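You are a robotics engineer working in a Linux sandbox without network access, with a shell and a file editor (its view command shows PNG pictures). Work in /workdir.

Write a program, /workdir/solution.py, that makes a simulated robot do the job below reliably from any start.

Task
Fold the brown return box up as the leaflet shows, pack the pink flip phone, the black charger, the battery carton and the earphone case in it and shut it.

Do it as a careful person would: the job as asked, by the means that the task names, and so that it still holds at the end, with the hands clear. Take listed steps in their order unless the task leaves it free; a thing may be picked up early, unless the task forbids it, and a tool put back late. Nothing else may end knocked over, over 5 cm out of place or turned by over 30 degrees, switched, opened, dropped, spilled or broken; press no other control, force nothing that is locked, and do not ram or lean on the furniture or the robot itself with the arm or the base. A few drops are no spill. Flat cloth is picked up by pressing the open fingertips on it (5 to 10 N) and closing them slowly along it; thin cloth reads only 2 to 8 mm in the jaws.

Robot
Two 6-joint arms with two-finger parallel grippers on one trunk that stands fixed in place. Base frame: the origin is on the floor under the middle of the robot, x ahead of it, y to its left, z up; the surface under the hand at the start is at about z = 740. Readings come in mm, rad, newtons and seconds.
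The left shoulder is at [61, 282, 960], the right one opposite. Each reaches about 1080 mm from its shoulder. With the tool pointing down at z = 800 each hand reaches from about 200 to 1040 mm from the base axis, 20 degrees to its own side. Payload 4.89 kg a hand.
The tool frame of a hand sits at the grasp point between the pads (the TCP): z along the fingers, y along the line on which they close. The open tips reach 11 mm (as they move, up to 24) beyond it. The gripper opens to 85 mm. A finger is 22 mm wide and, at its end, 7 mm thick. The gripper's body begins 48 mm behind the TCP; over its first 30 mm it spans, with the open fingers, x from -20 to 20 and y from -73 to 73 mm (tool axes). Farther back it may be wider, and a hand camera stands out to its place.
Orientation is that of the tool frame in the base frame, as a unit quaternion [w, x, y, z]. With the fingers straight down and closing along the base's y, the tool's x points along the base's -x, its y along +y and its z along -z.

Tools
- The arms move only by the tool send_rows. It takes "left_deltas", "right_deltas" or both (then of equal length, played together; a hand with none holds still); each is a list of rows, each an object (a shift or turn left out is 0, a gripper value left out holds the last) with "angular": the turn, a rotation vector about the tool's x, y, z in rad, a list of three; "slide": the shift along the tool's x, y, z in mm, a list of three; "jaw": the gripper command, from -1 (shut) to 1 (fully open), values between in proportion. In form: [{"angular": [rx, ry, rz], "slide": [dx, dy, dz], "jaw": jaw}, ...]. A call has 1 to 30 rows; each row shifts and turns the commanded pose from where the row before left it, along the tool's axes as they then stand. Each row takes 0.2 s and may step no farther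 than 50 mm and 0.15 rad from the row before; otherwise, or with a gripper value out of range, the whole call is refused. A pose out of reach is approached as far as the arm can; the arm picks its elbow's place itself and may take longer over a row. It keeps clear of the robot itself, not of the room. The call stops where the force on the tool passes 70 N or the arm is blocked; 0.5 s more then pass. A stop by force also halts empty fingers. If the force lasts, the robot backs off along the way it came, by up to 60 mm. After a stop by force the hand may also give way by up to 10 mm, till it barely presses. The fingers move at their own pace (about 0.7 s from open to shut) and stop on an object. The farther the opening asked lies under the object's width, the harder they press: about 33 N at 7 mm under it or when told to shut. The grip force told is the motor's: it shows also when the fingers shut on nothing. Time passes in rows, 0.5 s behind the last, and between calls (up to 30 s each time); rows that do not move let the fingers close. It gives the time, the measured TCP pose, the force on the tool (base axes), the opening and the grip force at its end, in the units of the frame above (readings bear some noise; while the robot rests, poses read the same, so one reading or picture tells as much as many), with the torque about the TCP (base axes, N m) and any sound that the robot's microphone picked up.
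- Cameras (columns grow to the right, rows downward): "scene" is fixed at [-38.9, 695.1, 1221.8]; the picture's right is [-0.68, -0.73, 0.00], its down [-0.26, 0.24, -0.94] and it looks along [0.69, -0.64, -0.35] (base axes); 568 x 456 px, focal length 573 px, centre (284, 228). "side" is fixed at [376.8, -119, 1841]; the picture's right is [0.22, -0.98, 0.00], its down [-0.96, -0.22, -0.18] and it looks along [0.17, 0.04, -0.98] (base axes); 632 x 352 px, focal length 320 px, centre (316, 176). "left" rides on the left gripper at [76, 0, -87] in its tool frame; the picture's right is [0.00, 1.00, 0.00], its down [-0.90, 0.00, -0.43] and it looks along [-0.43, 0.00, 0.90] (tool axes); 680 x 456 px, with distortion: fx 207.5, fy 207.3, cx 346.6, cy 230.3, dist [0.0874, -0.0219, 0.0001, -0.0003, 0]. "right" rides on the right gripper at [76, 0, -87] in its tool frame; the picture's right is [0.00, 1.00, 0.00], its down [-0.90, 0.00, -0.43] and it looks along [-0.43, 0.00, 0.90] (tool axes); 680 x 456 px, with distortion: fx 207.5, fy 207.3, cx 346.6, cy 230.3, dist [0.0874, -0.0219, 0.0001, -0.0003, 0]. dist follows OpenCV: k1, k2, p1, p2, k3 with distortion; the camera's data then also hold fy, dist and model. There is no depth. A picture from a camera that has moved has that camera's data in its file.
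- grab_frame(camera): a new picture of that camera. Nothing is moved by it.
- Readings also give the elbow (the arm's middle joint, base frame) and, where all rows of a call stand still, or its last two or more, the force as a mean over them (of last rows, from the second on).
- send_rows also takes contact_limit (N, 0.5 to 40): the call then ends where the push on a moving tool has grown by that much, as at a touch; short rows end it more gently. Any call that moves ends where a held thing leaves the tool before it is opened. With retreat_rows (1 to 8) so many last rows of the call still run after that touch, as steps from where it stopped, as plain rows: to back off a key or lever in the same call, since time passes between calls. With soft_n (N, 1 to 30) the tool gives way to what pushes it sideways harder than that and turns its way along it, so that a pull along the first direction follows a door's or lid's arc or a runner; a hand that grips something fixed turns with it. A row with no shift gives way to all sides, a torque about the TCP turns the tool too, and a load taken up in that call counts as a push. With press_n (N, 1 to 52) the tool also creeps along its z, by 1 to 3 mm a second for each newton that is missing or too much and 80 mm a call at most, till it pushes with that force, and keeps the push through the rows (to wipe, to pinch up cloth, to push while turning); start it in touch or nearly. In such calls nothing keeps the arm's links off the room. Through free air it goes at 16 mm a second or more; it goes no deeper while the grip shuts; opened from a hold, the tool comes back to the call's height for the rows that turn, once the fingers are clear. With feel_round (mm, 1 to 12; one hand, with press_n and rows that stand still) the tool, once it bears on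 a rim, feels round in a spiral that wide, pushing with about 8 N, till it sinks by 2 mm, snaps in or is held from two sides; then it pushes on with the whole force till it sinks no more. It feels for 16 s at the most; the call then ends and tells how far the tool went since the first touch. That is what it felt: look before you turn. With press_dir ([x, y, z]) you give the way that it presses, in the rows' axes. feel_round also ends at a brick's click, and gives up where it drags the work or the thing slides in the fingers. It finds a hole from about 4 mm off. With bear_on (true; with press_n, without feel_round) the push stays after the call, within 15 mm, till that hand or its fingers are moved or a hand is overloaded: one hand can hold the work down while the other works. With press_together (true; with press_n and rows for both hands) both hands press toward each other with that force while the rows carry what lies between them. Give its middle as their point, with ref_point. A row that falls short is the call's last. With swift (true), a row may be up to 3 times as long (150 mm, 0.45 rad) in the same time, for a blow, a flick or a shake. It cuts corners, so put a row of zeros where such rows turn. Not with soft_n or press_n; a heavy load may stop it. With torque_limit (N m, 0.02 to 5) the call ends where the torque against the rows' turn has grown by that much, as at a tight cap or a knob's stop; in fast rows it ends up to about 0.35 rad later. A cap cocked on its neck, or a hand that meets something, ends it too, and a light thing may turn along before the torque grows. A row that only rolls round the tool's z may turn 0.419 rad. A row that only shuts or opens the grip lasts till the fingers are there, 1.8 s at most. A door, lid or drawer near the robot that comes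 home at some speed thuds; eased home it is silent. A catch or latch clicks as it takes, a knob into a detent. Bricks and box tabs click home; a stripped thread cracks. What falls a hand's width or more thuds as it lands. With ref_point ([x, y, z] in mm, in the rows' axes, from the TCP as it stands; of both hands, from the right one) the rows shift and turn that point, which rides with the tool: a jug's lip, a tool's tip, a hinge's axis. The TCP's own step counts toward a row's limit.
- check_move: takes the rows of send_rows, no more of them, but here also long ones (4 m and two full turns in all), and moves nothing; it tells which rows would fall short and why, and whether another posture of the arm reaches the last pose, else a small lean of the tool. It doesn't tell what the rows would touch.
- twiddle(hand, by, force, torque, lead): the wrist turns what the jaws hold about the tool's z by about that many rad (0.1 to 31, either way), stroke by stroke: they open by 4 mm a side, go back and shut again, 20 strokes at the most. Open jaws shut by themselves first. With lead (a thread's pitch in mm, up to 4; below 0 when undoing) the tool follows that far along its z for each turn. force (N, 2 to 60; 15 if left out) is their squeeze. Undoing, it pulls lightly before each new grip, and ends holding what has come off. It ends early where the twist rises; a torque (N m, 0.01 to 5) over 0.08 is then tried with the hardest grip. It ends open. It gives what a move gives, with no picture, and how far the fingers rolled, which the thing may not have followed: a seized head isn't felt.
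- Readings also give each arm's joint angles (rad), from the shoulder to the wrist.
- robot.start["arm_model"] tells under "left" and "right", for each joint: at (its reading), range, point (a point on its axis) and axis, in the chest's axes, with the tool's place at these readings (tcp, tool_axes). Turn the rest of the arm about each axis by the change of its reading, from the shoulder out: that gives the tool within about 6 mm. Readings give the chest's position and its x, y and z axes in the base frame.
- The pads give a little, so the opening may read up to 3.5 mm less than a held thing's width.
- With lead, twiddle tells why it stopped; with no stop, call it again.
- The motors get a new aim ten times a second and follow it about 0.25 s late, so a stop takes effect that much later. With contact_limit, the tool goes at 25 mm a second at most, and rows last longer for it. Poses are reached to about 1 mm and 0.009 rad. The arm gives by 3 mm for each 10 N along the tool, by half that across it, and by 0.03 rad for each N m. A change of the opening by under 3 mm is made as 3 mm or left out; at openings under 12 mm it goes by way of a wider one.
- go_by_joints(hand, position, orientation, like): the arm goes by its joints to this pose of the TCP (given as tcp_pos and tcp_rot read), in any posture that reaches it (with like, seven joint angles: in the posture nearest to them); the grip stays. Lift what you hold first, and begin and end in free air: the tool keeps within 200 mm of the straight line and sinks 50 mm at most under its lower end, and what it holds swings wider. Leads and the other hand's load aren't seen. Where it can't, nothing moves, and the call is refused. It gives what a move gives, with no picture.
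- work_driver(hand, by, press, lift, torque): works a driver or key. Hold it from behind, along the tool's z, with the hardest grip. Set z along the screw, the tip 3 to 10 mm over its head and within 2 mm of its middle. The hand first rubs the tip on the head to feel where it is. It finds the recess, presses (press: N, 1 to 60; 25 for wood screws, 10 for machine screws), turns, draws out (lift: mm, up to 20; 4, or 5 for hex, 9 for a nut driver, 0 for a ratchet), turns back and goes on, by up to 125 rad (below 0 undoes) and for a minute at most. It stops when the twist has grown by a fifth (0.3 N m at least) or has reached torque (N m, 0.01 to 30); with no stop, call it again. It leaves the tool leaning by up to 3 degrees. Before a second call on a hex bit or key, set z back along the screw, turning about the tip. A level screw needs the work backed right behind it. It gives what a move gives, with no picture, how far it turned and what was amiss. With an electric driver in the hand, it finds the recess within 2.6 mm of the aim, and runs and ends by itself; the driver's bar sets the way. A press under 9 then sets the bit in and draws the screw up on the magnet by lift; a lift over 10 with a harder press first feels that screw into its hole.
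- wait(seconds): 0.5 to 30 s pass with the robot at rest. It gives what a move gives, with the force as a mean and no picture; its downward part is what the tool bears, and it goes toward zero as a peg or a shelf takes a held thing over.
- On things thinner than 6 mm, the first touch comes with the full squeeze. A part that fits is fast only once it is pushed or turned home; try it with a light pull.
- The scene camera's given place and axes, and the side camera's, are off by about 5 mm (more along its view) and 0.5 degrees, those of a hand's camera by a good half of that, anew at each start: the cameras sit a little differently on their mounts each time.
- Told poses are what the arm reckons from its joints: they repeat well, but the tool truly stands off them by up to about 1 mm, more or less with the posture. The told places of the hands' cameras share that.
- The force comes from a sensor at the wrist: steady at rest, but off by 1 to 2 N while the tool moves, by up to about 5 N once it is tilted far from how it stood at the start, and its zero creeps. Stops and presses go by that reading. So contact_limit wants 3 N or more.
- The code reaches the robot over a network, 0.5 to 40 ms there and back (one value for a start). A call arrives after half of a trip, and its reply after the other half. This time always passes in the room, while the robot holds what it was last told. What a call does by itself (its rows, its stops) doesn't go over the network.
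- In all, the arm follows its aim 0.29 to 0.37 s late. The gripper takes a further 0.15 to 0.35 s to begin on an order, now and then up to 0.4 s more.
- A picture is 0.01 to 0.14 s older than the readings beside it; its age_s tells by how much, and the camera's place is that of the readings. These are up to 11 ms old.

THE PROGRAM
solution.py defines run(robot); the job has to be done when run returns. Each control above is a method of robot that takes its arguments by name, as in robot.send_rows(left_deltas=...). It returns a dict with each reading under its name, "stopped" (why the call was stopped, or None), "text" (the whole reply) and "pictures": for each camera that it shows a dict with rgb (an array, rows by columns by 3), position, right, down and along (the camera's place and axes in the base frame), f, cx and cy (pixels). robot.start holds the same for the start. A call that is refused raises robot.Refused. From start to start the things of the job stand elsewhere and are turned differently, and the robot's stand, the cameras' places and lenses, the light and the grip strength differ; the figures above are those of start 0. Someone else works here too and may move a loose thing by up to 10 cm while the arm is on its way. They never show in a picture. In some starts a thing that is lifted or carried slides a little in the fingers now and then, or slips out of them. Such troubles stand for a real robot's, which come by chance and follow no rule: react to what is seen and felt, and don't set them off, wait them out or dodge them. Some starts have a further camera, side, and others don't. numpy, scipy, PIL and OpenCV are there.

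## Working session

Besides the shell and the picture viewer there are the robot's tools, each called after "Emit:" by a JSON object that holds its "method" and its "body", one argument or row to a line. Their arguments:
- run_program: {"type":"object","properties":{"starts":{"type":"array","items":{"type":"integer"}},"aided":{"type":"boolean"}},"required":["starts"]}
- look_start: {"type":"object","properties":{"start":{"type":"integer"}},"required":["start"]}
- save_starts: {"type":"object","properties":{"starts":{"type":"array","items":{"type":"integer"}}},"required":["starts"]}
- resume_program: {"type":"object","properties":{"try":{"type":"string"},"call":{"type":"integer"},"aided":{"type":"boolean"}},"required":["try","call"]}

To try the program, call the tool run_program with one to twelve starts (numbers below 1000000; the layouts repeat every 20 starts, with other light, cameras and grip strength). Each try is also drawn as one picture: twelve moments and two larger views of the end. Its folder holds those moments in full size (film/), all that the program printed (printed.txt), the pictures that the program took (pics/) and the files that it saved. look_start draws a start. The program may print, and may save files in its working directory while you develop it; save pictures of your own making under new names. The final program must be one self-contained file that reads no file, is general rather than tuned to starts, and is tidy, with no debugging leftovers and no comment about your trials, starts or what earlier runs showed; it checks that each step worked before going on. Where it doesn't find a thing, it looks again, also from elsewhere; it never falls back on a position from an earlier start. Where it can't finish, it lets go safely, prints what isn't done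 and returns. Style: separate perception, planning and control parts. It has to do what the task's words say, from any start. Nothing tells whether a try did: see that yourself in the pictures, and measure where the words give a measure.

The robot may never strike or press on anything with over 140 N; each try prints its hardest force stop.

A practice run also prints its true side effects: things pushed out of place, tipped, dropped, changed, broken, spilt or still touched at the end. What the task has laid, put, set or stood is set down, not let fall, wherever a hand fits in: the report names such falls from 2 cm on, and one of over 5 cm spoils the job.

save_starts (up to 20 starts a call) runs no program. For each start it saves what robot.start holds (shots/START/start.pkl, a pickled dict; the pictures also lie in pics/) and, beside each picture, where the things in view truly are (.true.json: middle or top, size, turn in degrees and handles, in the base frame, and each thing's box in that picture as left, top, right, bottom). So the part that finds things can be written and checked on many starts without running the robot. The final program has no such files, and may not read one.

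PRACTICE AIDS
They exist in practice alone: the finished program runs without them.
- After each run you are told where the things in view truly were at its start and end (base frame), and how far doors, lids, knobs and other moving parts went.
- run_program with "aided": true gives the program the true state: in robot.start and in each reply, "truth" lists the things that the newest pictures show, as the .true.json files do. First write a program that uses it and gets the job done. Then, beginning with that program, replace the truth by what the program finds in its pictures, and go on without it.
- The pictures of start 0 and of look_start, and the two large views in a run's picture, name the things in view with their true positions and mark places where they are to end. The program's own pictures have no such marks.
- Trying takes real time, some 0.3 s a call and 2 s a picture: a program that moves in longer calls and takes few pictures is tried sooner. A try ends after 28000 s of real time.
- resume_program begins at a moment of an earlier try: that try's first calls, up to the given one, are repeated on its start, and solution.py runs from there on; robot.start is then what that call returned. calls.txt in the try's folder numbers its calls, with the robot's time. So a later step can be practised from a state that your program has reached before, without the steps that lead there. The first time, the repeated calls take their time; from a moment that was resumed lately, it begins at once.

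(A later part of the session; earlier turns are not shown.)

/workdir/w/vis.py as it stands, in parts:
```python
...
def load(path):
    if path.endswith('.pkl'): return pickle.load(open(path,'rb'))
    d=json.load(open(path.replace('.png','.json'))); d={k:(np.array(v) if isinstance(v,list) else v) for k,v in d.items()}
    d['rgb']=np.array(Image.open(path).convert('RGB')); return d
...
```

```bash
cd /workdir; cat w/steps.py; for f in e8 e9 e10 e11; do echo "#### $f"; cat w/$f.py; done; cat w/show.sh
```

```text
HAND={-1:'left',1:'right'}
TH=1.25
def cs(a): a=np.radians(a); return np.cos(a),np.sin(a)
def hold(b,s,x,y,cam=None,gap=40,lean=10,depth=11,z0=70):
    h=HAND[s]; cam=cam or [s,0]; R=tool(cam,cam,lean); off=(0,0,reach(gap))
    z=2.5+11*np.sin(np.radians(lean))
    b.go(h,((x,y,z0),R,gap),off=off); b.go(h,((x,y,z+4),R),off=off,step=18)
    b.go(h,((x,y,z-depth),R),off=off,step=5,tag='hold')
def raise_panel(b,h,hinge,out,width,fold,dwell,r=None,R=None,half=11,z0=70):
    """hinge: xy on crease, out: unit xy from crease to the free edge"""
    out=A(out[0],out[1],0); H=A(hinge[0],hinge[1],0)
    R=tool(out,-out,4); off=(-11,0,24.2)
    r=r or width-9
    def P(u,z): return (H+out*u+Z_*z,R,0)
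    def edge(a,pre,drop):
        c,s=cs(a); return P(width*c+TH*s-pre,TH+width*s-TH*c-drop)
    def face(a):
        c,s=cs(a); return P(r*c+TH*s,TH+r*s-TH*c)
    b.go(h,P(width+6,z0),off=off); b.go(h,P(width+6,6),off=off,step=18)
    deg=lambda z: np.degrees(np.arcsin(z/width))
    pre=5.5
    b.go(h,P(width+5,-0.5),P(width-pre,-0.5),step=4,tag='edge',off=off)
    b.go(h,*[edge(deg(z),pre,0.5) for z in (1,2,3,4,5.2,6.4,7.5)],P(width+2,6),P(width+2,-0.5),P(width+2,-0.5),P(width-2,-0.5),P(width-pre,-0.5),P(width-pre,-0.5),
        *[edge(deg(z+2.5),pre,3) for z in (1.5,3,5,7,9,11.5,14,16.5)],step=12,off=off,tag='lift')
    b.go(h,P(width+2,12),P(width+2,2),P(width+2,2),
         edge(14,2,8),*[edge(a,3,7) for a in (18,24,31,40,50,60,70)],*[face(a) for a in np.linspace(85,fold,int((fold-85)/12)+2)],step=12,tag='fold',off=off)
    aim=fold
    for k in range(dwell):
        q=b.at(h,off)-H; got=np.degrees(np.arctan2(q[2]-TH,q@out)+np.arcsin(TH/r)); print('got %.1f aim %.1f'%(got,aim),b.force(h))
        aim+=np.clip(fold-got,-2,7); b.go(h,face(aim),face(aim),off=off,step=3)
    b.angles()
    b.go(h,*[face(a) for a in np.linspace(fold,95,3)[1:]],P(width*0.6,z0),step=25,off=off)
def ear(b,s,e,g_end=13,dwell=3):
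    h=HAND[s]; R=tool([0,-1]); RL=tool([0,-1],[s,0],18); r=38; z=14; G=50; off=(0,0,22)
    def C(xp,y,zz=z,g=G): return ((s*(xp+g/2),e*y,zz),R,g)
    def L(xp,y,zz=10): return ((s*xp,e*y,zz),RL,0)
    def P(psi):
        c,sn=cs(psi); return C(95-r*sn,63.5+r*c,z,g=G if psi<=90 else 102-(95-r*sn))
    b.go(h,L(140,97,76),off=off)
    b.go(h,L(140,97),off=off,step=18)
    b.go(h,L(115,99),L(100,100),L(85,99),L(72,95),off=off,step=8,tag='cross')
    b.angles()
    b.go(h,C(66,92,g=25),*[P(a) for a in (55,70,85,100,115,130)],C(71,30,g=32),C(72,23,g=28),C(93.5-g_end,23,g=g_end),*[C(93.5-g_end,23,g=g_end)]*dwell,off=off,step=15,tag='ear')
    b.angles()
    b.go(h,*[C(74,23,g=21)]*2,C(74,8,g=21),C(74,-8,g=21),C(74,-8,g=21),C(74,-8,74,g=21),off=off,step=20)
    b.angles()
def up(b,h,z=90):
    p=b.at(h); b.go(h,((p[0],p[1],z),None))
def front_up(b,h='left',x=0,dwell=2):
    width=90.5; out=A(0,-1,0); H=A(x,-66.5,0)
    R=tool(out,-out,4); off=(-11,0,24.2); r=83
    def P(u,z): return (H+out*u+Z_*z,R,0)
    def edge(a,pre,drop):
        c,s=cs(a); return P(width*c+TH*s-pre,TH+width*s-TH*c-drop)
    def face(a):
        c,s=cs(a); return P(r*c+TH*s,TH+r*s-TH*c)
    def top(phi,r=33):
        c,s=cs(phi); c1,s1=cs(phi/2); return P(-(7*s1+r*s-TH*c),44.75+7*c1+r*c+TH*s)
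    b.go(h,P(width+6,70),off=off); b.go(h,P(width+6,6),off=off,step=18)
    deg=lambda z: np.degrees(np.arcsin(z/width))
    pre=5
    b.go(h,P(width+5,-0.5),P(width-pre,-0.5),step=4,tag='edge',off=off)
    b.go(h,*[edge(deg(z),pre,0.5) for z in (1,2,3,4,5.2,6.4,7.5)],P(width+2,6),P(width+2,-0.5),P(width+2,-0.5),P(width-2,-0.5),P(width-pre,-0.5),P(width-pre,-0.5),
        *[edge(deg(z+2.5),pre,3) for z in (1.5,3,5,7,9,11.5,14,16.5)],step=12,off=off,tag='lift')
    b.angles(); retruth(b)
    b.go(h,*[edge(a,4,4) for a in (15,19,24)],*[edge(a,3,7) for a in (31,40,50,60,70)],step=12,tag='fold',off=off)
    b.angles()
    b.go(h,face(80),face(90),top(20),top(45),step=12,tag='fold',off=off)
    b.angles()
    b.go(h,top(65),top(85),step=12,tag='fold',off=off)
    b.angles()
    b.wait(dwell)
    b.go(h,top(60),top(30),P(10,100),P(40,110),step=25,off=off)
    b.angles()
def roll(b,h='left',x=-10):
    def G(L,T,g=None):
        L=A(*L);T=A(*T); d=L-T; gap=np.linalg.norm(d); lam=np.degrees(np.arctan2(d[1],d[0])); m=(L+T)/2
        R=tool([-1,0],[0,-1],lam); return (A(x,m[0],m[1])-R[:,2]*reach(gap),R,gap if g is None else g)
    o=(0,0,0)
    b.go(h,G((-115,110),(-165,92)),off=o); b.go(h,G((-115,70),(-165,52)),off=o,step=20,tag='r0')
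    b.go(h,G((-75,77),(-125,59)),G((-52,73),(-102,55)),off=o,step=14,tag='r1'); b.angles()
    b.go(h,G((-38,62),(-88,44)),G((-32,52),(-82,34)),off=o,step=12,tag='r2'); b.angles()
    b.go(h,G((-32,49),(-69,35)),G((-33,40),(-69,27)),off=o,step=6,tag='r3'); b.angles()
    b.go(h,G((-33,30),(-68.5,20)),G((-35,20),(-68.5,14)),off=o,step=6,tag='r4'); b.angles()
    b.go(h,G((-38,12),(-68.5,9)),G((-41,6.5),(-68.5,6.5)),off=o,step=4,tag='r5'); b.angles()
    for y in(-45,-49,-53,-57):
        b.go(h,G((y,6),(-68,6)),G((y,6),(-68,6)),off=o,step=6,tag='r6'); b.angles()
    b.go(h,*[G((-58,6),(-68,6),6)]*5,off=o,step=6,tag='r7'); b.angles()
    b.wait(2); b.angles()
    b.jaw(h,20); b.angles()
    b.go(h,G((-53,90),(-73,90)),off=o,step=25); b.angles()
def chain(bw,l,r=123,n=0):
    c,s=cs(bw); c2,s2=cs(bw+l); return 66.5+43*c+r*c2+n*s2, TH+43*s+r*s2-n*c2
def hold_front(b,h='left',x=-20):
    R=tool([0,-1],[0,-1],25); off=(-11,0,19.1)
    b.go(h,((x,-62,90),R,60),off=off); b.go(h,((x,-62,54),R),step=15,off=off); b.go(h,((x,-62,39),R),step=4,off=off,tag='front')
def lid_up(b,h='right',wing=69):
    H=A(0,66.5,TH); c,s=cs(wing); R0=tool([0,-1],[1,0],90-wing)
    def W(d,a,g):
        Q=rot(X_,a); return (H+Q@(A(87.5+d*c,190,TH+d*s)-H),Q@R0,g)
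    b.go(h,W(75,0,24)); b.go(h,W(14,0,24),step=15); b.jaw(h,0); b.go(h,W(14,0,0),tag='wing'); b.angles()
    b.go(h,*[W(14,a,0) for a in range(5,56,5)],step=15,tag='lift'); b.angles()
    b.wait(2); b.jaw(h,30); b.go(h,W(60,55,30),step=20); b.angles()
    R=tool([0,-1],[1,0],50); off=(11,7*np.sign(R[2,1]),24.2)
    def rod(bw,l,r,x=76.5,lean=50):
        y,z=chain(bw,l,r,TH); return ((x,y,z-14.6*max(cs(bw+l)[0],0)),tool([0,-1],[1,0],lean),0)
    b.go(h,((135,178,90),R,0),((125,178,14),R,0),off=off,step=25)
    b.go(h,((76.5,178,14),R,0),off=off,step=12,tag='under'); b.angles()
    b.go(h,*[rod(bw,l,r) for bw,l,r in((20,0,80),(30,1,78),(40,3,75),(50,5,70))],off=off,step=12,tag='rod'); b.angles()
    b.go(h,*[rod(bw,l,r) for bw,l,r in((60,7,65),(70,9,60),(80,11,55),(90,13,50))],off=off,step=12,tag='rod'); b.angles()
    b.wait(3)
def lid_down(b,h='right'):
    R=tool([0,-1],[1,0],50); off=(11,7*np.sign(R[2,1]),24.2)
    def rod(bw,l,r,x=60,lean=30):
        y,z=chain(bw,l,r,TH); return ((x,y,z),tool([0,-1],[1,0],lean),0)
    b.go(h,rod(90,20,65,72,45),rod(90,30,80,65,40),off=off,step=12,tag='rod'); b.angles()
    off=(11,-off[1],24.2)
    for l,r in ((40,90),(50,100),(58,100),(66,100),(74,100),(80,100),(85,100),(90,100),(95,100)):
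        r=b.go(h,rod(90,l,r),off=off,step=8,tag='shut%d'%l); b.angles()
        if np.linalg.norm(b.force(h))>25: break
    b.wait(4); b.angles()
    b.go(h,((60,-33,55),None),((60,-33,70),None),((90,0,150),None),off=off,step=12); b.angles()
#### e8
def run(robot):
    b=Bot(robot); b.frame(629,-100,-83)
    b.both([((-150,0,120),tool([-1,0]),0)],[((45,0,120),tool([1,0],[1,0],10),40)])
    hold(b,1,45,0)
    raise_panel(b,'left',(-91.5,0),(-1,0),43,151,5)
    b.angles()
    up(b,'right'); b.go('right',((150,0,90),tool([1,0]),0))
    hold(b,-1,-45,0)
    b.angles('right')
    raise_panel(b,'right',(91.5,0),(1,0),43,151,5)
    b.angles('right')
    ear(b,1,-1); ear(b,1,1)
    up(b,'left'); b.go('left',((-130,0,90),tool([0,-1]),50))
    hold(b,1,45,0)
    b.angles('left')
    ear(b,-1,1); ear(b,-1,-1)
    up(b,'right'); b.go('left',((-60,-130,90),tool([0,-1]),0))
    hold(b,1,25,25,cam=[1,1],lean=20)
    b.angles('left','side')
#### e9
def run(robot):
    b=Bot(robot); b.frame(634,-101,-83)
    b.angles('left')
    R=tool([-1,0])
    b.go('left',((-10,-61,70),R,0),((-10,-61,52),R,0),step=15)
    for z in (46,43,40,37,34):
        r=b.go('left',((-10,-61,z),R,0),step=3,tag='p'); b.angles()
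    print(r['text']); print(r.keys())
    b.go('left',((-10,-61,90),R,0),step=15); b.angles()
    up(b,'right',120); b.go('right',((150,50,150),tool([1,0]),85))
    b.go('left',((0,-110,70),tool([0,1]),85)); b.snap('left','a'); b.angles('left')
    b.go('left',((0,-70,60),tool([0,1]),85)); b.snap('left','b'); b.angles('left')
    b.go('left',((0,-70,200),tool([0,1]),85)); b.snap('left','c'); b.angles('left')
#### e10
def run(robot):
    b=Bot(robot); b.frame(633.6,-101,-83)
    b.both([((-150,172,120),tool([-1,0]),0)],[((35,172,120),tool([1,0],[1,0],10),40)])
    b.angles('left','right')
    hold(b,1,35,172)
    raise_panel(b,'left',(-87.5,185),(-1,0),35,128,2)
    b.angles('left')
    up(b,'right'); b.go('right',((150,172,90),tool([1,0]),0))
    hold(b,-1,-35,172)
    raise_panel(b,'right',(87.5,185),(1,0),35,128,2)
    b.angles('right')
    up(b,'left'); hold(b,-1,-35,150,cam=[-1,-1],lean=20)
    b.go('right',((30,275,90),tool([0,1]),0))
    b.angles('right')
    raise_panel(b,'right',(15,232.5),(0,1),34.5,168,4)
    b.angles('right','side')
    up(b,'left')
    R=tool([-1,-1],[-1,-1],20)
    b.go('left',((-84,-66,90),R,0)); b.go('left',((-84,-66,54),R),step=15); b.go('left',((-84,-66,38),R),step=4,tag='corner')
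    b.angles('side')
    lid_up(b)
    b.angles('side')
#### e11
def run(robot):
    b=Bot(robot); b.frame(632,-98,-85)
    up(b,'left'); hold_front(b)
    b.go('right',((140,200,120),tool([1,0])))
    b.angles('side'); retruth(b)
    lid_up(b); lid_down(b)
    b.angles('side')
    b.wait(10); b.angles('left','right'); b.snap('left','a'); b.snap('right','b')
d=$(ls -d /workdir/runs/* | tail -1); echo $d; cat $d/printed.txt | sed -E 's/ (fw|iw|lfe|rfe|wt)=[-0-9]+//g; s/array//' | cut -c1-130
```

```bash
cd /workdir; bash w/show.sh | head -80; ls runs/025_start9 runs/025_start9/film; cat shots/9/pics/*side*.true.json | head -c 6000; ls shots/9/pics
```

```text
/workdir/runs/025_start9
front l [-29.2 -69.2  37.2] e [-9.6  0.6  7.2] F [-7.1 -1.2 29. ] g 64.4
  ANG 292.0 lbe=91 ls=90 lf=97 rbe=91 rlw=69 rs=90 (([0., 0., 2.]), -85.0, 0)
frame [632.0, -98.0, 742.0] -85.0
wing r [ 91.6 189.2  15.1] e [-0.8 -0.8  0.8] F [-5.  -0.2  1.6] g 2.7
  ANG 299.1 lbe=91 ls=90 lf=97 rbe=91 rlw=68 rs=90 (([ 1. , -0.1,  2. ]), -85.0, 0)
lift r [ 93.7 126.6 111.3] e [ 1.1 -0.3  1.1] F [-1.6  3.  -1. ] g 3.2
  ANG 301.9 bw=50 lbe=91 ls=90 l=5 lf=97 rbe=91 rlw=69 rs=90 (([ 2. , -0.2,  3. ]), -85.0, 1)
  ANG 307.1 bw=16 lbe=91 ls=90 l=-1 lf=97 rbe=91 rlw=69 rs=90 (([ 2. , -0.2,  2. ]), -85.0, 0)
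under r [ 81.9 188.5   8.7] e [ 0.8 -0.4 -0.1] F [-2.4 -0.2  0.4] g 0.0
  ANG 312.1 bw=16 lbe=91 ls=90 l=-1 lf=97 rbe=91 rlw=74 rs=90 (([ 2. , -0.2,  2. ]), -85.0, 0)
rod r [ 81.4 146.5  77.1] e [ 0.3  0.2 -0.1] F [-3.4  0.8  1. ] g 0.0
  ANG 314.8 bw=46 lbe=91 ls=90 l=7 lf=97 rbe=91 rlw=69 rs=90 (([ 2. , -0.2,  4. ]), -85.0, 2)
rod r [81.6 68.3 89. ] e [0.5 0.8 1. ] F [-3.6  3.3  3.2] g 0.0
  ANG 317.1 bw=91 llw=67 ls=90 l=13 lf=97 rbe=91 rlw=69 rs=90 (([ 2. , -0.2,  2. ]), -85.0, 0)
rod r [ 71.1  39.2 109.8] e [0.6 0.4 0. ] F [-3.6  3.4 -0.2] g 0.0
  ANG 322.2 bw=91 llw=67 ls=90 l=29 lf=97 rbe=93 rlw=69 rs=90 (([ 3. , -0.3,  7. ]), -85.0, 5)
shut40 r [ 54.5  20.6 117.6] e [ 0.4 -0.  -0.1] F [-1.5  2.2 -0.3] g 0.0
  ANG 323.7 bw=91 llw=67 ls=90 l=37 lf=97 rbe=93 rlw=69 rs=90 (([ 3. , -0.3,  5. ]), -85.0, 3)
shut50 r [ 54.3   3.8 116.2] e [0.2 1.9 3.1] F [-3.5  7.4  8.3] g 0.0
  ANG 325.0 bw=91 llw=66 ls=90 l=44 lf=97 rbe=97 rlw=68 rs=90 (([ 3. , -0.3,  8. ]), -85.0, 6)
shut58 r [ 54.9   0.2 115.5] e [ 1.   6.3 13.4] F [-3.7 16.9 27. ] g 0.0
  ANG 326.1 bw=92 llw=63 ls=89 l=44 lf=97 rbe=109 rlw=64 rs=89 (([ 3. , -0.3,  9. ]), -85.0, 7)
  ANG 330.6 bw=92 llw=37 ls=89 l=55 lf=97 rbe=111 rlw=37 rs=89 (([ 4. , -0.3,  6. ]), -85.0, 4)
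  ANG 334.3 bw=50 lbe=92 ls=89 l=38 lf=97 rbe=91 rlw=22 rs=89 (([ 4. , -0.3,  2. ]), -85.0, 0)
  ANG 334.3 bw=50 lbe=92 ls=89 l=38 lf=97 rbe=91 rlw=22 rs=89 (([ 4. , -0.3,  2. ]), -85.0, 0)
  ANG 344.9 bw=50 lbe=92 ls=89 l=38 lf=97 rbe=91 rlw=22 rs=89 (([ 4. , -0.3,  2. ]), -85.0, 0)
runs/025_start9:
a.pkl
b.pkl
calls.txt
film
film.png
pics
printed.txt
solution.py

runs/025_start9/film:
00_282s.png
01_282s.png
02_298s.png
03_298s.png
04_298s.png
05_315s.png
06_315s.png
07_334s.png
08_334s.png
09_334s.png
10_345s.png
11_345s.png
{"time_s": 0.0, "things": [{"name": "brown return box", "centre": [629.0, -100.0, 741.0], "size": [183.0, 133.0, 3.0], "yaw": -83.0, "tilt": 0, "foot_top_z": [740.0, 743.0], "box": [287, 158, 363, 225]}, {"name": "pink flip phone", "centre": [537.0, 185.0, 749.0], "size": [44.0, 93.0, 18.0], "yaw": -157.0, "tilt": 0, "foot_top_z": [740.0, 758.0], "box": [228, 240, 261, 273]}, {"name": "brown return box inside", "top": [631.0, -100.0, 743.0], "size": [156.0, 96.0], "yaw": -83.0}, {"name": "black charger", "centre": [765.0, 135.0, 751.0], "size": [36.0, 60.0, 22.0], "yaw": -138.0, "tilt": 0, "foot_top_z": [740.0, 762.0], "box": [226, 166, 244, 189]}, {"name": "battery carton", "centre": [707.0, -326.0, 748.0], "size": [40.0, 58.0, 17.0], "yaw": -56.0, "tilt": 0, "foot_top_z": [740.0, 757.0], "box": [372, 130, 389, 151]}, {"name": "earphone case", "centre": [620.0, -394.0, 750.0], "size": [46.0, 46.0, 20.0], "yaw": -144.0, "tilt": 0, "foot_top_z": [740.0, 760.0], "box": [408, 150, 424, 165]}, {"name": "brown return box left back ear", "centre": [702.0, 23.0, 741.0], "handles": [[721.0, 17.0, 741.0]], "moves": "turns", "axis": [0.13, -0.99, 0.0], "pivot": [677.0, 21.0, 741.0], "now": 0.0, "shut_open": [90.0, 0.0], "box": [270, 174, 286, 194]}, {"name":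 "brown return box left lid wing", "centre": [788.0, 24.0, 741.0], "handles": [[797.0, 36.0, 741.0]], "moves": "turns", "axis": [0.99, 0.13, 0.0], "pivot": [788.0, 8.0, 741.0], "now": 0.0, "shut_open": [90.0, 0.0], "box": [255, 142, 280, 173]}, {"name": "brown return box left side", "centre": [615.0, 12.0, 741.0], "moves": "turns", "axis": [0.99, 0.13, 0.0], "pivot": [617.0, -10.0, 741.0], "now": 0.0, "shut_open": [90.0, 0.0], "box": [275, 188, 308, 231]}, {"name": "brown return box right front ear", "centre": [554.0, -224.0, 741.0], "handles": [[533.0, -222.0, 741.0]], "moves": "turns", "axis": [-0.13, 0.99, 0.0], "pivot": [581.0, -221.0, 741.0], "now": -0.0, "shut_open": [90.0, 0.0], "box": [363, 188, 381, 209]}, {"name": "brown return box right side", "centre": [644.0, -213.0, 741.0], "moves": "turns", "axis": [-0.99, -0.13, 0.0], "pivot": [641.0, -191.0, 741.0], "now": 0.0, "shut_open": [90.0, 0.0], "box": [341, 152, 375, 194]}, {"name": "brown return box left front ear", "centre": [525.0, 0.0, 741.0], "handles": [[506.0, -11.0, 741.0]], "moves": "turns", "axis": [-0.13, 0.99, 0.0], "pivot": [552.0, 4.0, 741.0], "now": -0.0, "shut_open": [90.0, 0.0], "box": [296, 225, 317, 246]}, {"name": "leaflet", "centre": [1037.0, 152.0, 873.0], "size": [420.0, 193.0, 265.0], "yaw": -89.0, "tilt": 0, "foot_top_z": [740.0, 1005.0], "box": [94, 17, 274, 155]}, {"name": "brown return box back wall", "centre": [717.0, -89.0, 741.0], "moves": "turns", "axis": [0.13, -0.99, 0.0], "pivot": [695.0, -92.0, 741.0], "now": -0.0, "shut_open": [90.0, 0.0], "box": [280, 146, 340, 186]}, {"name": "blue charging lead", "centre": [756.0, 485.0, 742.0], "corners": [[706.0, 507.0, 742.0], [702.0, 469.0, 742.0], [829.0, 459.0, 744.0], [827.0, 511.0, 744.0]], "top_z": 744.0}, {"name": "brown return box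 right back ear", "centre": [731.0, -201.0, 741.0], "handles": [[748.0, -195.0, 741.0]], "moves": "turns", "axis": [0.13, -0.99, 0.0], "pivot": [707.0, -205.0, 741.0], "now": 0.0, "shut_open": [90.0, 0.0], "box": [333, 141, 352, 158]}]}000_left.json
000_left.png
000_left.true.json
000_right.json
000_right.png
000_right.true.json
000_scene.json
000_scene.png
000_scene.true.json
000_side.json
000_side.png
000_side.true.json
```

```bash
cd /workdir; cat w/vis.py; cat w/t2.py; cat w/kin.py; ls runs/002_start0
```

```text
import numpy as np, cv2, pickle, json
from PIL import Image
def load(path):
    if path.endswith('.pkl'): return pickle.load(open(path,'rb'))
    d=json.load(open(path.replace('.png','.json'))); d={k:(np.array(v) if isinstance(v,list) else v) for k,v in d.items()}
    d['rgb']=np.array(Image.open(path).convert('RGB')); return d
def proj(c,P):
    P=np.asarray(P,float); d=P-c['position']
    z=d@c['along']; x=d@c['right']/z; y=d@c['down']/z
    if c.get('dist') is not None:
        k1,k2,p1,p2,k3=c['dist']; r2=x*x+y*y; k=1+k1*r2+k2*r2*r2+k3*r2**3
        bad=r2>3.2
        x,y=x*k+2*p1*x*y+p2*(r2+2*x*x), y*k+p1*(r2+2*y*y)+2*p2*x*y
        z=np.where(bad,-1,z)
    u=c['cx']+c['f']*x; v=c['cy']+c.get('fy',c['f'])*y
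    return np.stack([np.where(z>0,u,-1e4),np.where(z>0,v,-1e4)],-1)
def ortho(c,o,ex,ey,xr,yr,res,off=0.5):
    xs=np.arange(xr[0],xr[1],res); ys=np.arange(yr[1],yr[0],-res)
    X,Y=np.meshgrid(xs,ys); P=np.array(o)+X[...,None]*np.array(ex)+Y[...,None]*np.array(ey)
    uv=(proj(c,P)-off).astype(np.float32)
    return cv2.remap(c['rgb'],uv[...,0],uv[...,1],cv2.INTER_CUBIC)
import sys; sys.path.insert(0,'w')
from vis import *
yaw=np.radians(-87.3); ex=np.array([np.cos(yaw),np.sin(yaw),0]); ey=np.array([-np.sin(yaw),np.cos(yaw),0])
ims=[]
for i in range(8):
    c=load(f'runs/002_start0/blank{i}.pkl'); print(i,c['position'],c['along'])
    im=ortho(c,[544,-22,742.5],ex,ey,(-150,150),(-180,290),0.7); ims.append(im)
im=np.vstack([np.hstack(ims[:4]),np.hstack(ims[4:])])
cv2.imwrite('w/a.png',im[...,::-1])
import numpy as np, pickle
from scipy.spatial.transform import Rotation as Rot
S0=pickle.load(open('/workdir/shots/0/start.pkl','rb')); AM=S0['arm_model']; CH=np.array([0,0,960.])
J=[0,1,3,4,5,6]
def fk(h,q):
    m=AM[h]; R=np.eye(3); t=np.zeros(3); pts=[];axs=[]
    for k,j in enumerate(J):
        p=np.array(m['point'][j])+CH; a=np.array(m['axis'][j]); a=a/np.linalg.norm(a)
        pts.append(R@p+t); axs.append(R@a)
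        r=Rot.from_rotvec(a*(q[k]-m['at'][j])).as_matrix()
        t=t+R@(p-r@p); R=R@r
    return R@(np.array(m['tcp'])+CH)+t, R@np.array(m['tool_axes']).T, np.array(pts), np.array(axs)
def home(h): return np.array([AM[h]['at'][j] for j in J])
def ik(h,p,R,q=None):
    q=home(h) if q is None else q.copy()
    for it in range(300):
        p0,R0,pts,axs=fk(h,q)
        e=np.r_[(p-p0)/300,Rot.from_matrix(R@R0.T).as_rotvec()]
        if np.linalg.norm(e)<1e-4: break
        e*=min(1,0.15/np.linalg.norm(e))
        Jm=np.vstack([np.cross(axs,p0-pts).T/300,axs.T])
        q+=Jm.T@np.linalg.solve(Jm@Jm.T+1e-4*np.eye(6),e)
    return q,np.linalg.norm(e)<1e-3
def seg(a,b,r,n=None):
    n=n or max(2,int(np.linalg.norm(np.subtract(b,a))/r*2)+1)
    return np.c_[np.linspace(a,b,n),np.full(n,r)]
def reach(gap): return 11.2+np.sqrt(57.5**2-(gap/2-5.7)**2)-44
def grip(gap):
    z=reach(gap); g=gap/2; S=[]
    ph=0.8*(1-gap/85); dy=30.6+31.5*np.cos(ph)+3.76*np.sin(ph); dz=54.9+31.5*np.sin(ph)-3.76*np.cos(ph)-138.4
    for s in(1,-1):
        for x in(-7.5,0,7.5):
            S.append(seg((x,s*(g+3.5),z-3.5),(x,s*(g+3.5),z-38),3.5))
            S.append(seg((x,s*(g+5),z-12),(x,s*(g+9),z-38),4))
            S.append(seg((x,s*(g+7.5),z-44.5),(x,s*(g+25.5),z-51),6))
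            S.append(seg((x,s*(g+25.5),z-51),(x,s*dy,dz),6))
            S.append(seg((x,s*30.6,-83.5),(x,s*dy,dz),6))
        for x in(-13.5,0,13.5): S.append(seg((x,s*(g+7.5),z-44.5),(x,s*13.2,-77.5),6))
    S.append(seg((0,0,-105),(0,0,-150),38))
    S.append(seg((84,-8,-104),(84,8,-104),24)); S.append(seg((30,0,-112),(80,0,-112),9))
    return np.vstack(S)
def spheres(h,q,gap=0):
    p,R,pts,ax=fk(h,q); G=grip(gap); G[:,:3]=G[:,:3]@R.T+p
    z=R[:,2]; c3=p-242*z; c2=pts[4]; c1=pts[3]
    u=(c3-c2)/np.linalg.norm(c3-c2); v=(c2-c1)/np.linalg.norm(c2-c1)
    A=[seg(c3-20*z,c3+80*z,41),seg(c2-10*u,c3+10*u,41),seg(c1-20*v,c2,41),seg(pts[2],c1,39),seg(pts[2]+20*v,pts[2]+140*v,56),seg(pts[1],pts[2]+131*v,51)]
    return G,np.vstack(A)
def dist(a,b): return (np.linalg.norm(a[:,None,:3]-b[None,:,:3],axis=2)-a[:,None,3]-b[None,:,3]).min()
def pair(o,B,L,Rr):
    out=[];S=[]
    for h,(tip,R,gap) in(('left',L),('right',Rr)):
        R=B@R; p=o+B@np.array(tip,float)-R[:,2]*reach(gap); q,ok=ik(h,p,R); G,A=spheres(h,q,gap); S.append((G,A))
        out.append(f'{h[0]} ok={ok} q={np.round(q,2)} camz={(G[-20:,2]-G[-20:,3]).min()-740:.0f} armz={(A[:,2]-A[:,3]).min()-740:.0f}')
    return f'gg={dist(S[0][0],S[1][0]):.0f} all={dist(np.vstack(S[0]),np.vstack(S[1])):.0f} | '+' | '.join(out)
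blank0.pkl
blank1.pkl
blank2.pkl
blank3.pkl
blank4.pkl
blank5.pkl
blank6.pkl
blank7.pkl
calls.txt
film.png
leaf0.pkl
leaf1.pkl
leaf2.pkl
leaf3.pkl
leaf4.pkl
printed.txt
solution.py
```

View /workdir/runs/025_start9/film.png

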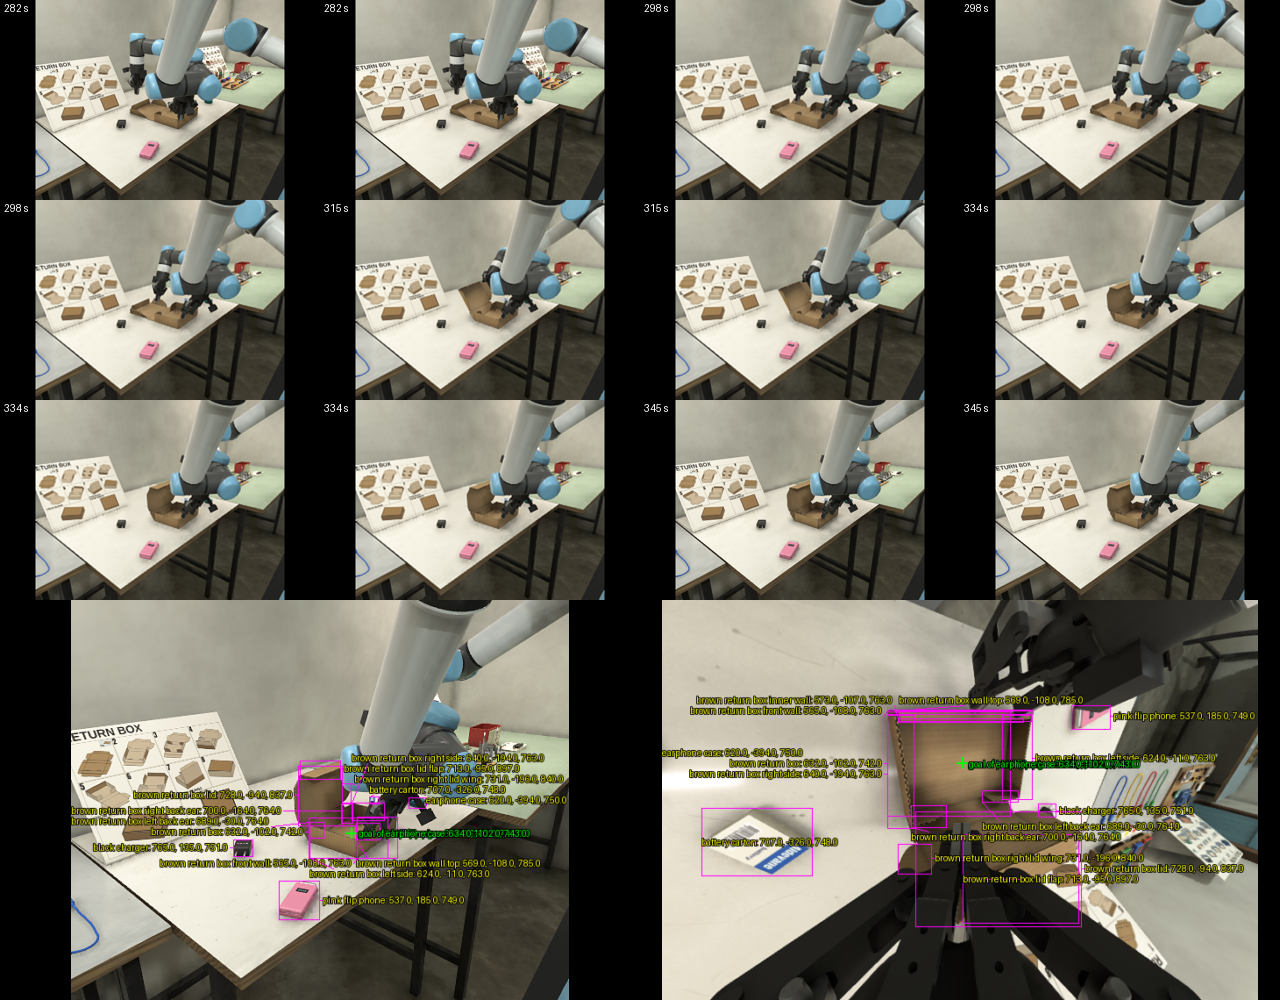

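```bash
cd /workdir; python3 -c "
import pickle,cv2,numpy as np
ims=[pickle.load(open(f'runs/002_start0/leaf{i}.pkl','rb'))['rgb'] for i in range(5)]
cv2.imwrite('w/a.png',np.vstack([np.hstack(ims[:2]),np.hstack(ims[2:4])])[...,::-1])
"
```

```text
(no output)
```

View /workdir/w/a.png

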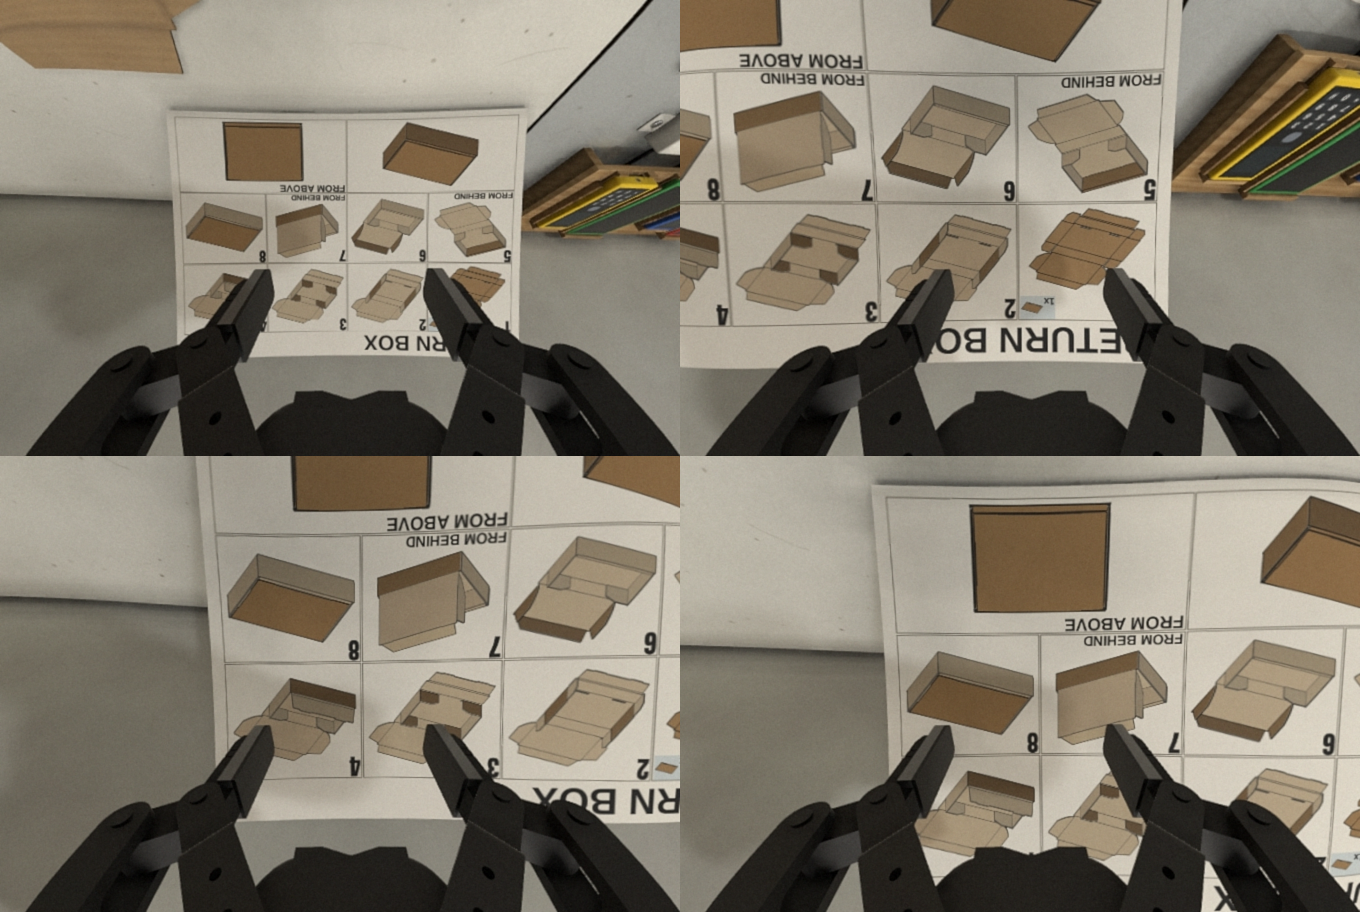

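```bash
cd /workdir; sed -n 158,175p runs/022_start9/calls.txt | cut -c1-200; for r in 022 023 024; do echo == $r; cat runs/${r}_start9/printed.txt | sed -E 's/ (fw|iw|lfe|rfe|wt)=[-0-9]+//g; s/array//' | cut -c1-130 | tail -32; done; tail -12 runs/024_start9/solution.py
```

```text
158 274.6 s send_rows
159 276.4 s send_rows
160 276.5 s grab_frame
161 276.5 s grab_frame
162 277.7 s send_rows
163 279.6 s send_rows
164 280.9 s send_rows
165 282.4 s send_rows
166 282.4 s grab_frame
167 283.3 s send_rows
168 284.8 s send_rows
169 286.7 s send_rows
170 289.2 s send_rows
171 292.4 s send_rows
172 295.1 s send_rows
173 296.4 s send_rows
174 297.7 s send_rows
175 298.8 s send_rows
== 022
got 168.6 aim 170.4 [-0.3  0.6  3.9]
  ANG 274.6 lbe=91 llw=67 ls=90 lf=168 rbe=91 rlw=69 rs=90 (([-3.2, -1.2,  2. ]), -85.0, 0)
  ANG 276.4 lbe=91 llw=67 ls=90 lf=97 rbe=91 rlw=69 rs=90 (([-3.2, -1.2,  2. ]), -85.0, 0)
corner l [-83.8 -65.9  45.7] e [ 0.1 -0.1  7.6] F [-3.1 -2.2 15.7] g 0.0
  ANG 282.4 lbe=91 llw=67 ls=90 lf=97 rlw=69 (([-3.2, -1.2,  2. ]), -85.0, 0)
edge r [ 15.6 243.3   0.5] e [ 0.6  1.3 -0.6] F [-0.5  4.8  1.5] g 0.0
  ANG 286.7 lbe=91 llw=67 ls=90 lf=97 rlw=69 (([-3.2, -1.2,  2. ]), -85.0, 0)
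lift r [ 16.  241.6  20.3] e [ 0.9  1.2 -1.4] F [ 0.8  3.4 -1.1] g 0.0
  ANG 289.2 bw=4 lbe=91 llw=67 ls=90 l=4 lf=97 rlw=69 (([-3.2, -1.2,  2. ]), -85.0, 0)
lift r [ 14.9 171.3 121.7] e [-0.1  0.5 -2.5] F [-1.1  2.6  0.1] g 0.0
  ANG 292.4 bw=12 lbe=91 llw=67 ls=90 l=51 lf=97 rlw=69 (([-2.3, -2.3,  2. ]), -85.0, 0)
lift r [ 15.7   9.9 127.5] e [ 0.6  0.9 -0.9] F [-0.4  0.6 -0.7] g 0.0
  ANG 295.1 lbe=91 ls=90 l=18 rbe=91 rlw=69 rs=90 (([-2.3, -2.3,  2. ]), -85.0, 0)
shut50 r [ 14.7  -3.  114.5] e [-0.4  1.5 -0.7] F [-0.1  1.7  0.1] g 0.0
  ANG 296.4 lbe=91 ls=90 l=18 rbe=91 rlw=69 rs=90 (([-2.3, -2.3,  2. ]), -85.0, 0)
shut60 r [ 14.9 -14.6  99.1] e [-0.2  0.8 -0.8] F [-1.   0.5  0.3] g 0.0
  ANG 297.7 lbe=91 ls=90 l=18 rbe=91 rlw=69 rs=90 (([-2.3, -2.3,  2. ]), -85.0, 0)
shut68 r [ 15.3 -21.   85.4] e [ 0.3  1.2 -1. ] F [-0.5  0.8 -0.4] g 0.0
  ANG 298.8 lbe=91 ls=90 l=18 rbe=91 rlw=69 rs=90 (([-2.3, -2.3,  2. ]), -85.0, 0)
shut74 r [ 15.5 -24.9  75.3] e [ 0.5  1.1 -0.5] F [-0.5  1.1  0.4] g 0.0
  ANG 299.9 lbe=91 ls=90 l=18 rbe=91 rlw=69 rs=90 (([-2.3, -2.3,  2. ]), -85.0, 0)
shut80 r [ 15.1 -27.4  63.6] e [ 0.1  1.2 -1.2] F [0.  1.1 0.3] g 0.0
  ANG 301.0 lbe=91 ls=90 l=18 rbe=91 rlw=69 rs=90 (([-2.3, -2.3,  2. ]), -85.0, 0)
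shut85 r [ 15.4 -29.1  54.8] e [ 0.4  0.9 -0.7] F [ 0.2  0.3 -0.2] g 0.0
  ANG 302.1 lbe=91 ls=90 l=18 rbe=91 rlw=69 rs=90 (([-2.3, -2.3,  2. ]), -85.0, 0)
shut90 r [ 15.1 -29.2  45.6] e [ 0.   1.3 -0.5] F [-1.1  0.6  0.3] g 0.0
  ANG 303.2 lbe=91 ls=90 l=18 rbe=91 rlw=69 rs=90 (([-2.3, -2.3,  2. ]), -85.0, 0)
shut92 r [ 15.1 -29.6  41.4] e [ 0.   0.9 -0.9] F [-0.6  1.2  0.3] g 0.0
  ANG 304.1 lbe=91 ls=90 l=18 rbe=91 rlw=69 rs=90 (([-2.3, -2.3,  2. ]), -85.0, 0)
  ANG 308.6 lbe=91 ls=90 l=18 rbe=91 rlw=69 rs=90 (([-2.3, -2.3,  2. ]), -85.0, 0)
  ANG 311.6 lbe=91 ls=90 l=18 rbe=91 rlw=69 rs=90 (([-2.3, -2.3,  2. ]), -85.0, 0)
  ANG 311.6 lbe=91 ls=90 l=18 rbe=91 rlw=69 rs=90 (([-2.3, -2.3,  2. ]), -85.0, 0)
== 023
  ANG 286.8 lbe=91 llw=67 ls=90 lf=97 rlw=69 (([0., 0., 2.]), -85.0, 0)
lift r [ 16.3 242.   25.6] e [1.2 1.9 1.7] F [ 1.7  6.  -0.2] g 0.0
  ANG 289.3 bw=4 lbe=91 llw=67 ls=90 l=6 lf=97 rlw=69 (([-0.1, -1. ,  2. ]), -85.0, 0)
lift r [ 15.8 235.7  28.5] e [  0.8  11.  -20.1] F [-0.7  1.5  0.5] g 0.0
  ANG 290.4 lbe=91 llw=67 ls=90 l=1 lf=106 rlw=69 (([-0.1, -1. ,  2. ]), -85.0, 0)
lift r [ 15.6 172.7  68.6] e [  0.6  -4.3 -37.1] F [-1.   0.5  0.7] g 0.0
  ANG 292.3 llw=67 ls=90 lf=97 rbe=91 rlw=69 (([ 0.9, -1.1,  2. ]), -85.0, 0)
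lift r [15.6 92.3 58.6] e [  0.6  -4.1 -61.5] F [-0.3  1.6 -0.2] g 0.0
  ANG 294.4 lbe=91 ls=90 rbe=91 rlw=69 rs=90 (([ 0.9, -1.1,  2. ]), -85.0, 0)
lift r [14.8 64.5 24.2] e [ -0.2   4.1 -73.1] F [-0.6  1.3  0.2] g 0.0
  ANG 296.1 lbe=91 ls=90 rbe=91 rlw=69 rs=90 (([ 1. , -0.1,  2. ]), -85.0, 0)
shut35 r [15.5 48.8 24.8] e [  0.5   3.3 -78.8] F [-0.4  1.4  0.2] g 0.0
  ANG 300.9 lbe=91 ls=90 rbe=91 rlw=69 rs=90 (([ 1. , -0.1,  2. ]), -85.0, 0)
shut45 r [15.4 33.6 19.2] e [  0.4   4.7 -83.8] F [-0.1  0.9 -1.1] g 0.0
  ANG 302.2 lbe=91 ls=90 rbe=91 rlw=69 rs=90 (([ 1. , -0.1,  2. ]), -85.0, 0)
shut55 r [15.3 17.9  9.7] e [  0.3   6.4 -88.5] F [-0.3  1.2 -0.2] g 0.0
  ANG 303.5 lbe=91 ls=90 rbe=91 rlw=69 rs=90 (([ 1. , -0.1,  2. ]), -85.0, 0)
shut65 r [15.2 10.   6.2] e [  0.3  15.  -82.8] F [-0.7 11.5 17.4] g 0.0
  ANG 304.8 lbe=91 ls=90 rbe=91 rlw=69 rs=90 (([ 1. , -0.1,  1. ]), -85.0, 0)
shut74 r [15.1  9.9  6. ] e [  0.2  24.9 -70. ] F [ 1.2 19.  48.2] g 0.0
  ANG 306.1 lbe=91 ls=90 rbe=91 rlw=69 rs=90 (([ 1. , -0.1,  1. ]), -85.0, 0)
shut80 r [15.4 10.3  6.9] e [0. 0. 0.] F [ 0.4 -0.4  3.2] g 0.0
  ANG 307.4 lbe=91 ls=90 rbe=91 rlw=69 rs=90 (([ 1. , -0.1,  2. ]), -85.0, 0)
shut85 r [ 15.1 -26.   53.6] e [ 0.1  1.  -1.2] F [-0.9  1.3 -0.5] g 0.0
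  ANG 310.2 lbe=91 ls=90 rbe=91 rlw=69 rs=90 (([1.1, 0.9, 1. ]), -85.0, 0)
shut90 r [ 14.3 -27.2  44.6] e [-0.7  0.4 -1.1] F [-0.4  0.7 -0.2] g 0.0
  ANG 312.2 lbe=91 ls=90 rbe=91 rlw=69 rs=90 (([1.1, 0.9, 2. ]), -85.0, 0)
shut93 r [ 14.1 -27.1  38.6] e [-0.9  0.3 -1.6] F [-0.6  1.1  0.5] g 0.0
  ANG 313.1 lbe=91 ls=90 rbe=91 rlw=69 rs=90 (([1.1, 0.9, 2. ]), -85.0, 0)
  ANG 317.6 lbe=91 ls=90 rbe=91 rlw=69 rs=90 (([1.1, 0.9, 2. ]), -85.0, 0)
  ANG 320.8 lbe=91 ls=90 rbe=91 rlw=69 rs=90 (([1.1, 0.9, 2. ]), -85.0, 0)
  ANG 320.8 lbe=91 ls=90 rbe=91 rlw=69 rs=90 (([1.1, 0.9, 2. ]), -85.0, 0)
== 024
wing r [ 91.9 189.8  14.5] e [-0.6 -0.1  0.2] F [-2.5 -0.7  0.7] g 2.7
  ANG 300.7 lbe=91 ls=90 lf=97 rbe=91 rlw=69 rs=90 (([0., 0., 2.]), -85.0, 0)
lift r [ 92.3 126.6 110.8] e [-0.2 -0.1  0.8] F [-2.   3.2 -1.7] g 3.2
  ANG 303.6 bw=50 lbe=91 ls=90 l=5 lf=97 rbe=91 rlw=69 rs=90 (([ 0.9, -1.1,  3. ]), -85.0, 1)
  ANG 308.8 bw=16 lbe=91 ls=90 l=-1 lf=97 rbe=91 rlw=69 rs=90 (([0., 0., 2.]), -85.0, 0)
under r [ 81.  189.2   8.7] e [-0.1  0.2 -0.1] F [-2.7  0.4  0.1] g 0.0
  ANG 313.8 bw=16 lbe=91 ls=90 l=-1 lf=97 rbe=91 rlw=71 rs=90 (([0., 0., 2.]), -85.0, 0)
rod r [ 81.  146.2  77. ] e [-0.1 -0.3 -0.2] F [-2.5  2.   0.4] g 0.0
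  ANG 316.5 bw=48 lbe=91 ls=90 l=7 lf=97 rbe=91 rlw=69 rs=90 (([0., 0., 2.]), -85.0, 0)
rod r [80.9 68.6 88.9] e [-0.2  0.9  0.9] F [-3.   2.8  2. ] g 0.0
  ANG 318.8 bw=91 lbe=91 ls=90 l=10 lf=97 rbe=91 rlw=69 rs=90 (([ 0.8, -2.1,  2. ]), -85.0, 0)
rod r [ 51.4  28.9 105.8] e [4.4 6.5 5.1] F [11.1 19.4  6.9] g 0.0
  ANG 324.6 bw=92 llw=67 ls=90 l=29 lf=105 rbe=112 rlw=69 rs=90 (([ 3.4, -7.3,  4. ]), -89.0, 2)
  ANG 328.9 bw=48 lbe=92 llw=67 ls=90 l=13 lf=77 rbe=91 rlw=69 (([ -55.4, -116.6,    1. ]), -116.0, 0)
shut55 r [31.6  4.8 96.8] e [-0.4  0.3 -0.3] F [-0.4  1.3 -0.2] g 0.0
  ANG 330.4 bw=44 lbe=91 llw=67 ls=90 l=12 lf=84 rbe=91 rlw=69 (([ -77.7, -142.8,    1. ]), -115.0, 0)
shut65 r [ 31.5 -13.3  87.6] e [-0.4 -0.7 -0.2] F [-0.6  0.5  0.6] g 0.0
  ANG 331.8 bw=41 lbe=91 llw=67 ls=90 l=12 lf=86 rbe=91 rlw=69 (([ -92.8, -165.5,    3. ]), -118.0, 1)
shut74 r [ 31.7 -23.1  74.3] e [-0.3 -0.1 -0.3] F [-0.1  1.2  0.2] g 0.0
  ANG 333.1 bw=40 lbe=91 llw=67 ls=90 l=12 lf=86 rbe=90 rlw=69 (([-106.4, -183.4,    8. ]), -121.0, 6)
shut80 r [ 31.2 -25.3  63.5] e [-0.8  0.4 -0.4] F [-0.9  1.1 -0.5] g 0.0
  ANG 334.2  (([-167.3, -248.4, -661. ]), -55.0, 135)
shut85 r [ 31.5 -27.3  55. ] e [-0.5 -0.4  0.2] F [-0.5  0.7  0. ] g 0.0
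  ANG 335.3  (([-167.3, -248.4, -661. ]), -55.0, 135)
shut90 r [ 31.5 -27.2  46.1] e [-0.5  0.2  0.4] F [-0.8  0.3  0. ] g 0.0
  ANG 336.4  (([-167.3, -248.4, -661. ]), -55.0, 135)
shut94 r [ 31.5 -27.4  38.1] e [-0.5 -0.  -0.3] F [-0.1  0.8  0.6] g 0.0
  ANG 337.3  (([-167.3, -248.4, -661. ]), -55.0, 135)
  ANG 341.8  (([-167.3, -248.4, -661. ]), -55.0, 135)
  ANG 344.9  (([-167.3, -248.4, -661. ]), -55.0, 135)
  ANG 344.9  (([-167.3, -248.4, -661. ]), -55.0, 135)
  ANG 355.5  (([-167.3, -248.4, -661. ]), -55.0, 135)
    for l,r in ((55,90),(65,100),(74,105),(80,105),(85,105),(90,105),(94,105)):
        b.go(h,rod(90,l,r,25,0),off=off,step=8,tag='shut%d'%l); b.angles()
    b.wait(4); b.angles()
    b.go(h,((25,-38,55),None),((25,-38,70),None),((25,0,150),None),off=off,step=12); b.angles()
def run(robot):
    b=Bot(robot); b.frame(632,-98,-85)
    up(b,'left'); hold_front(b)
    b.go('right',((140,200,120),tool([1,0])))
    b.angles('side'); retruth(b)
    lid_up(b)
    b.angles('side')
    b.wait(10); b.angles('left','right'); b.snap('left','a'); b.snap('right','b')
```

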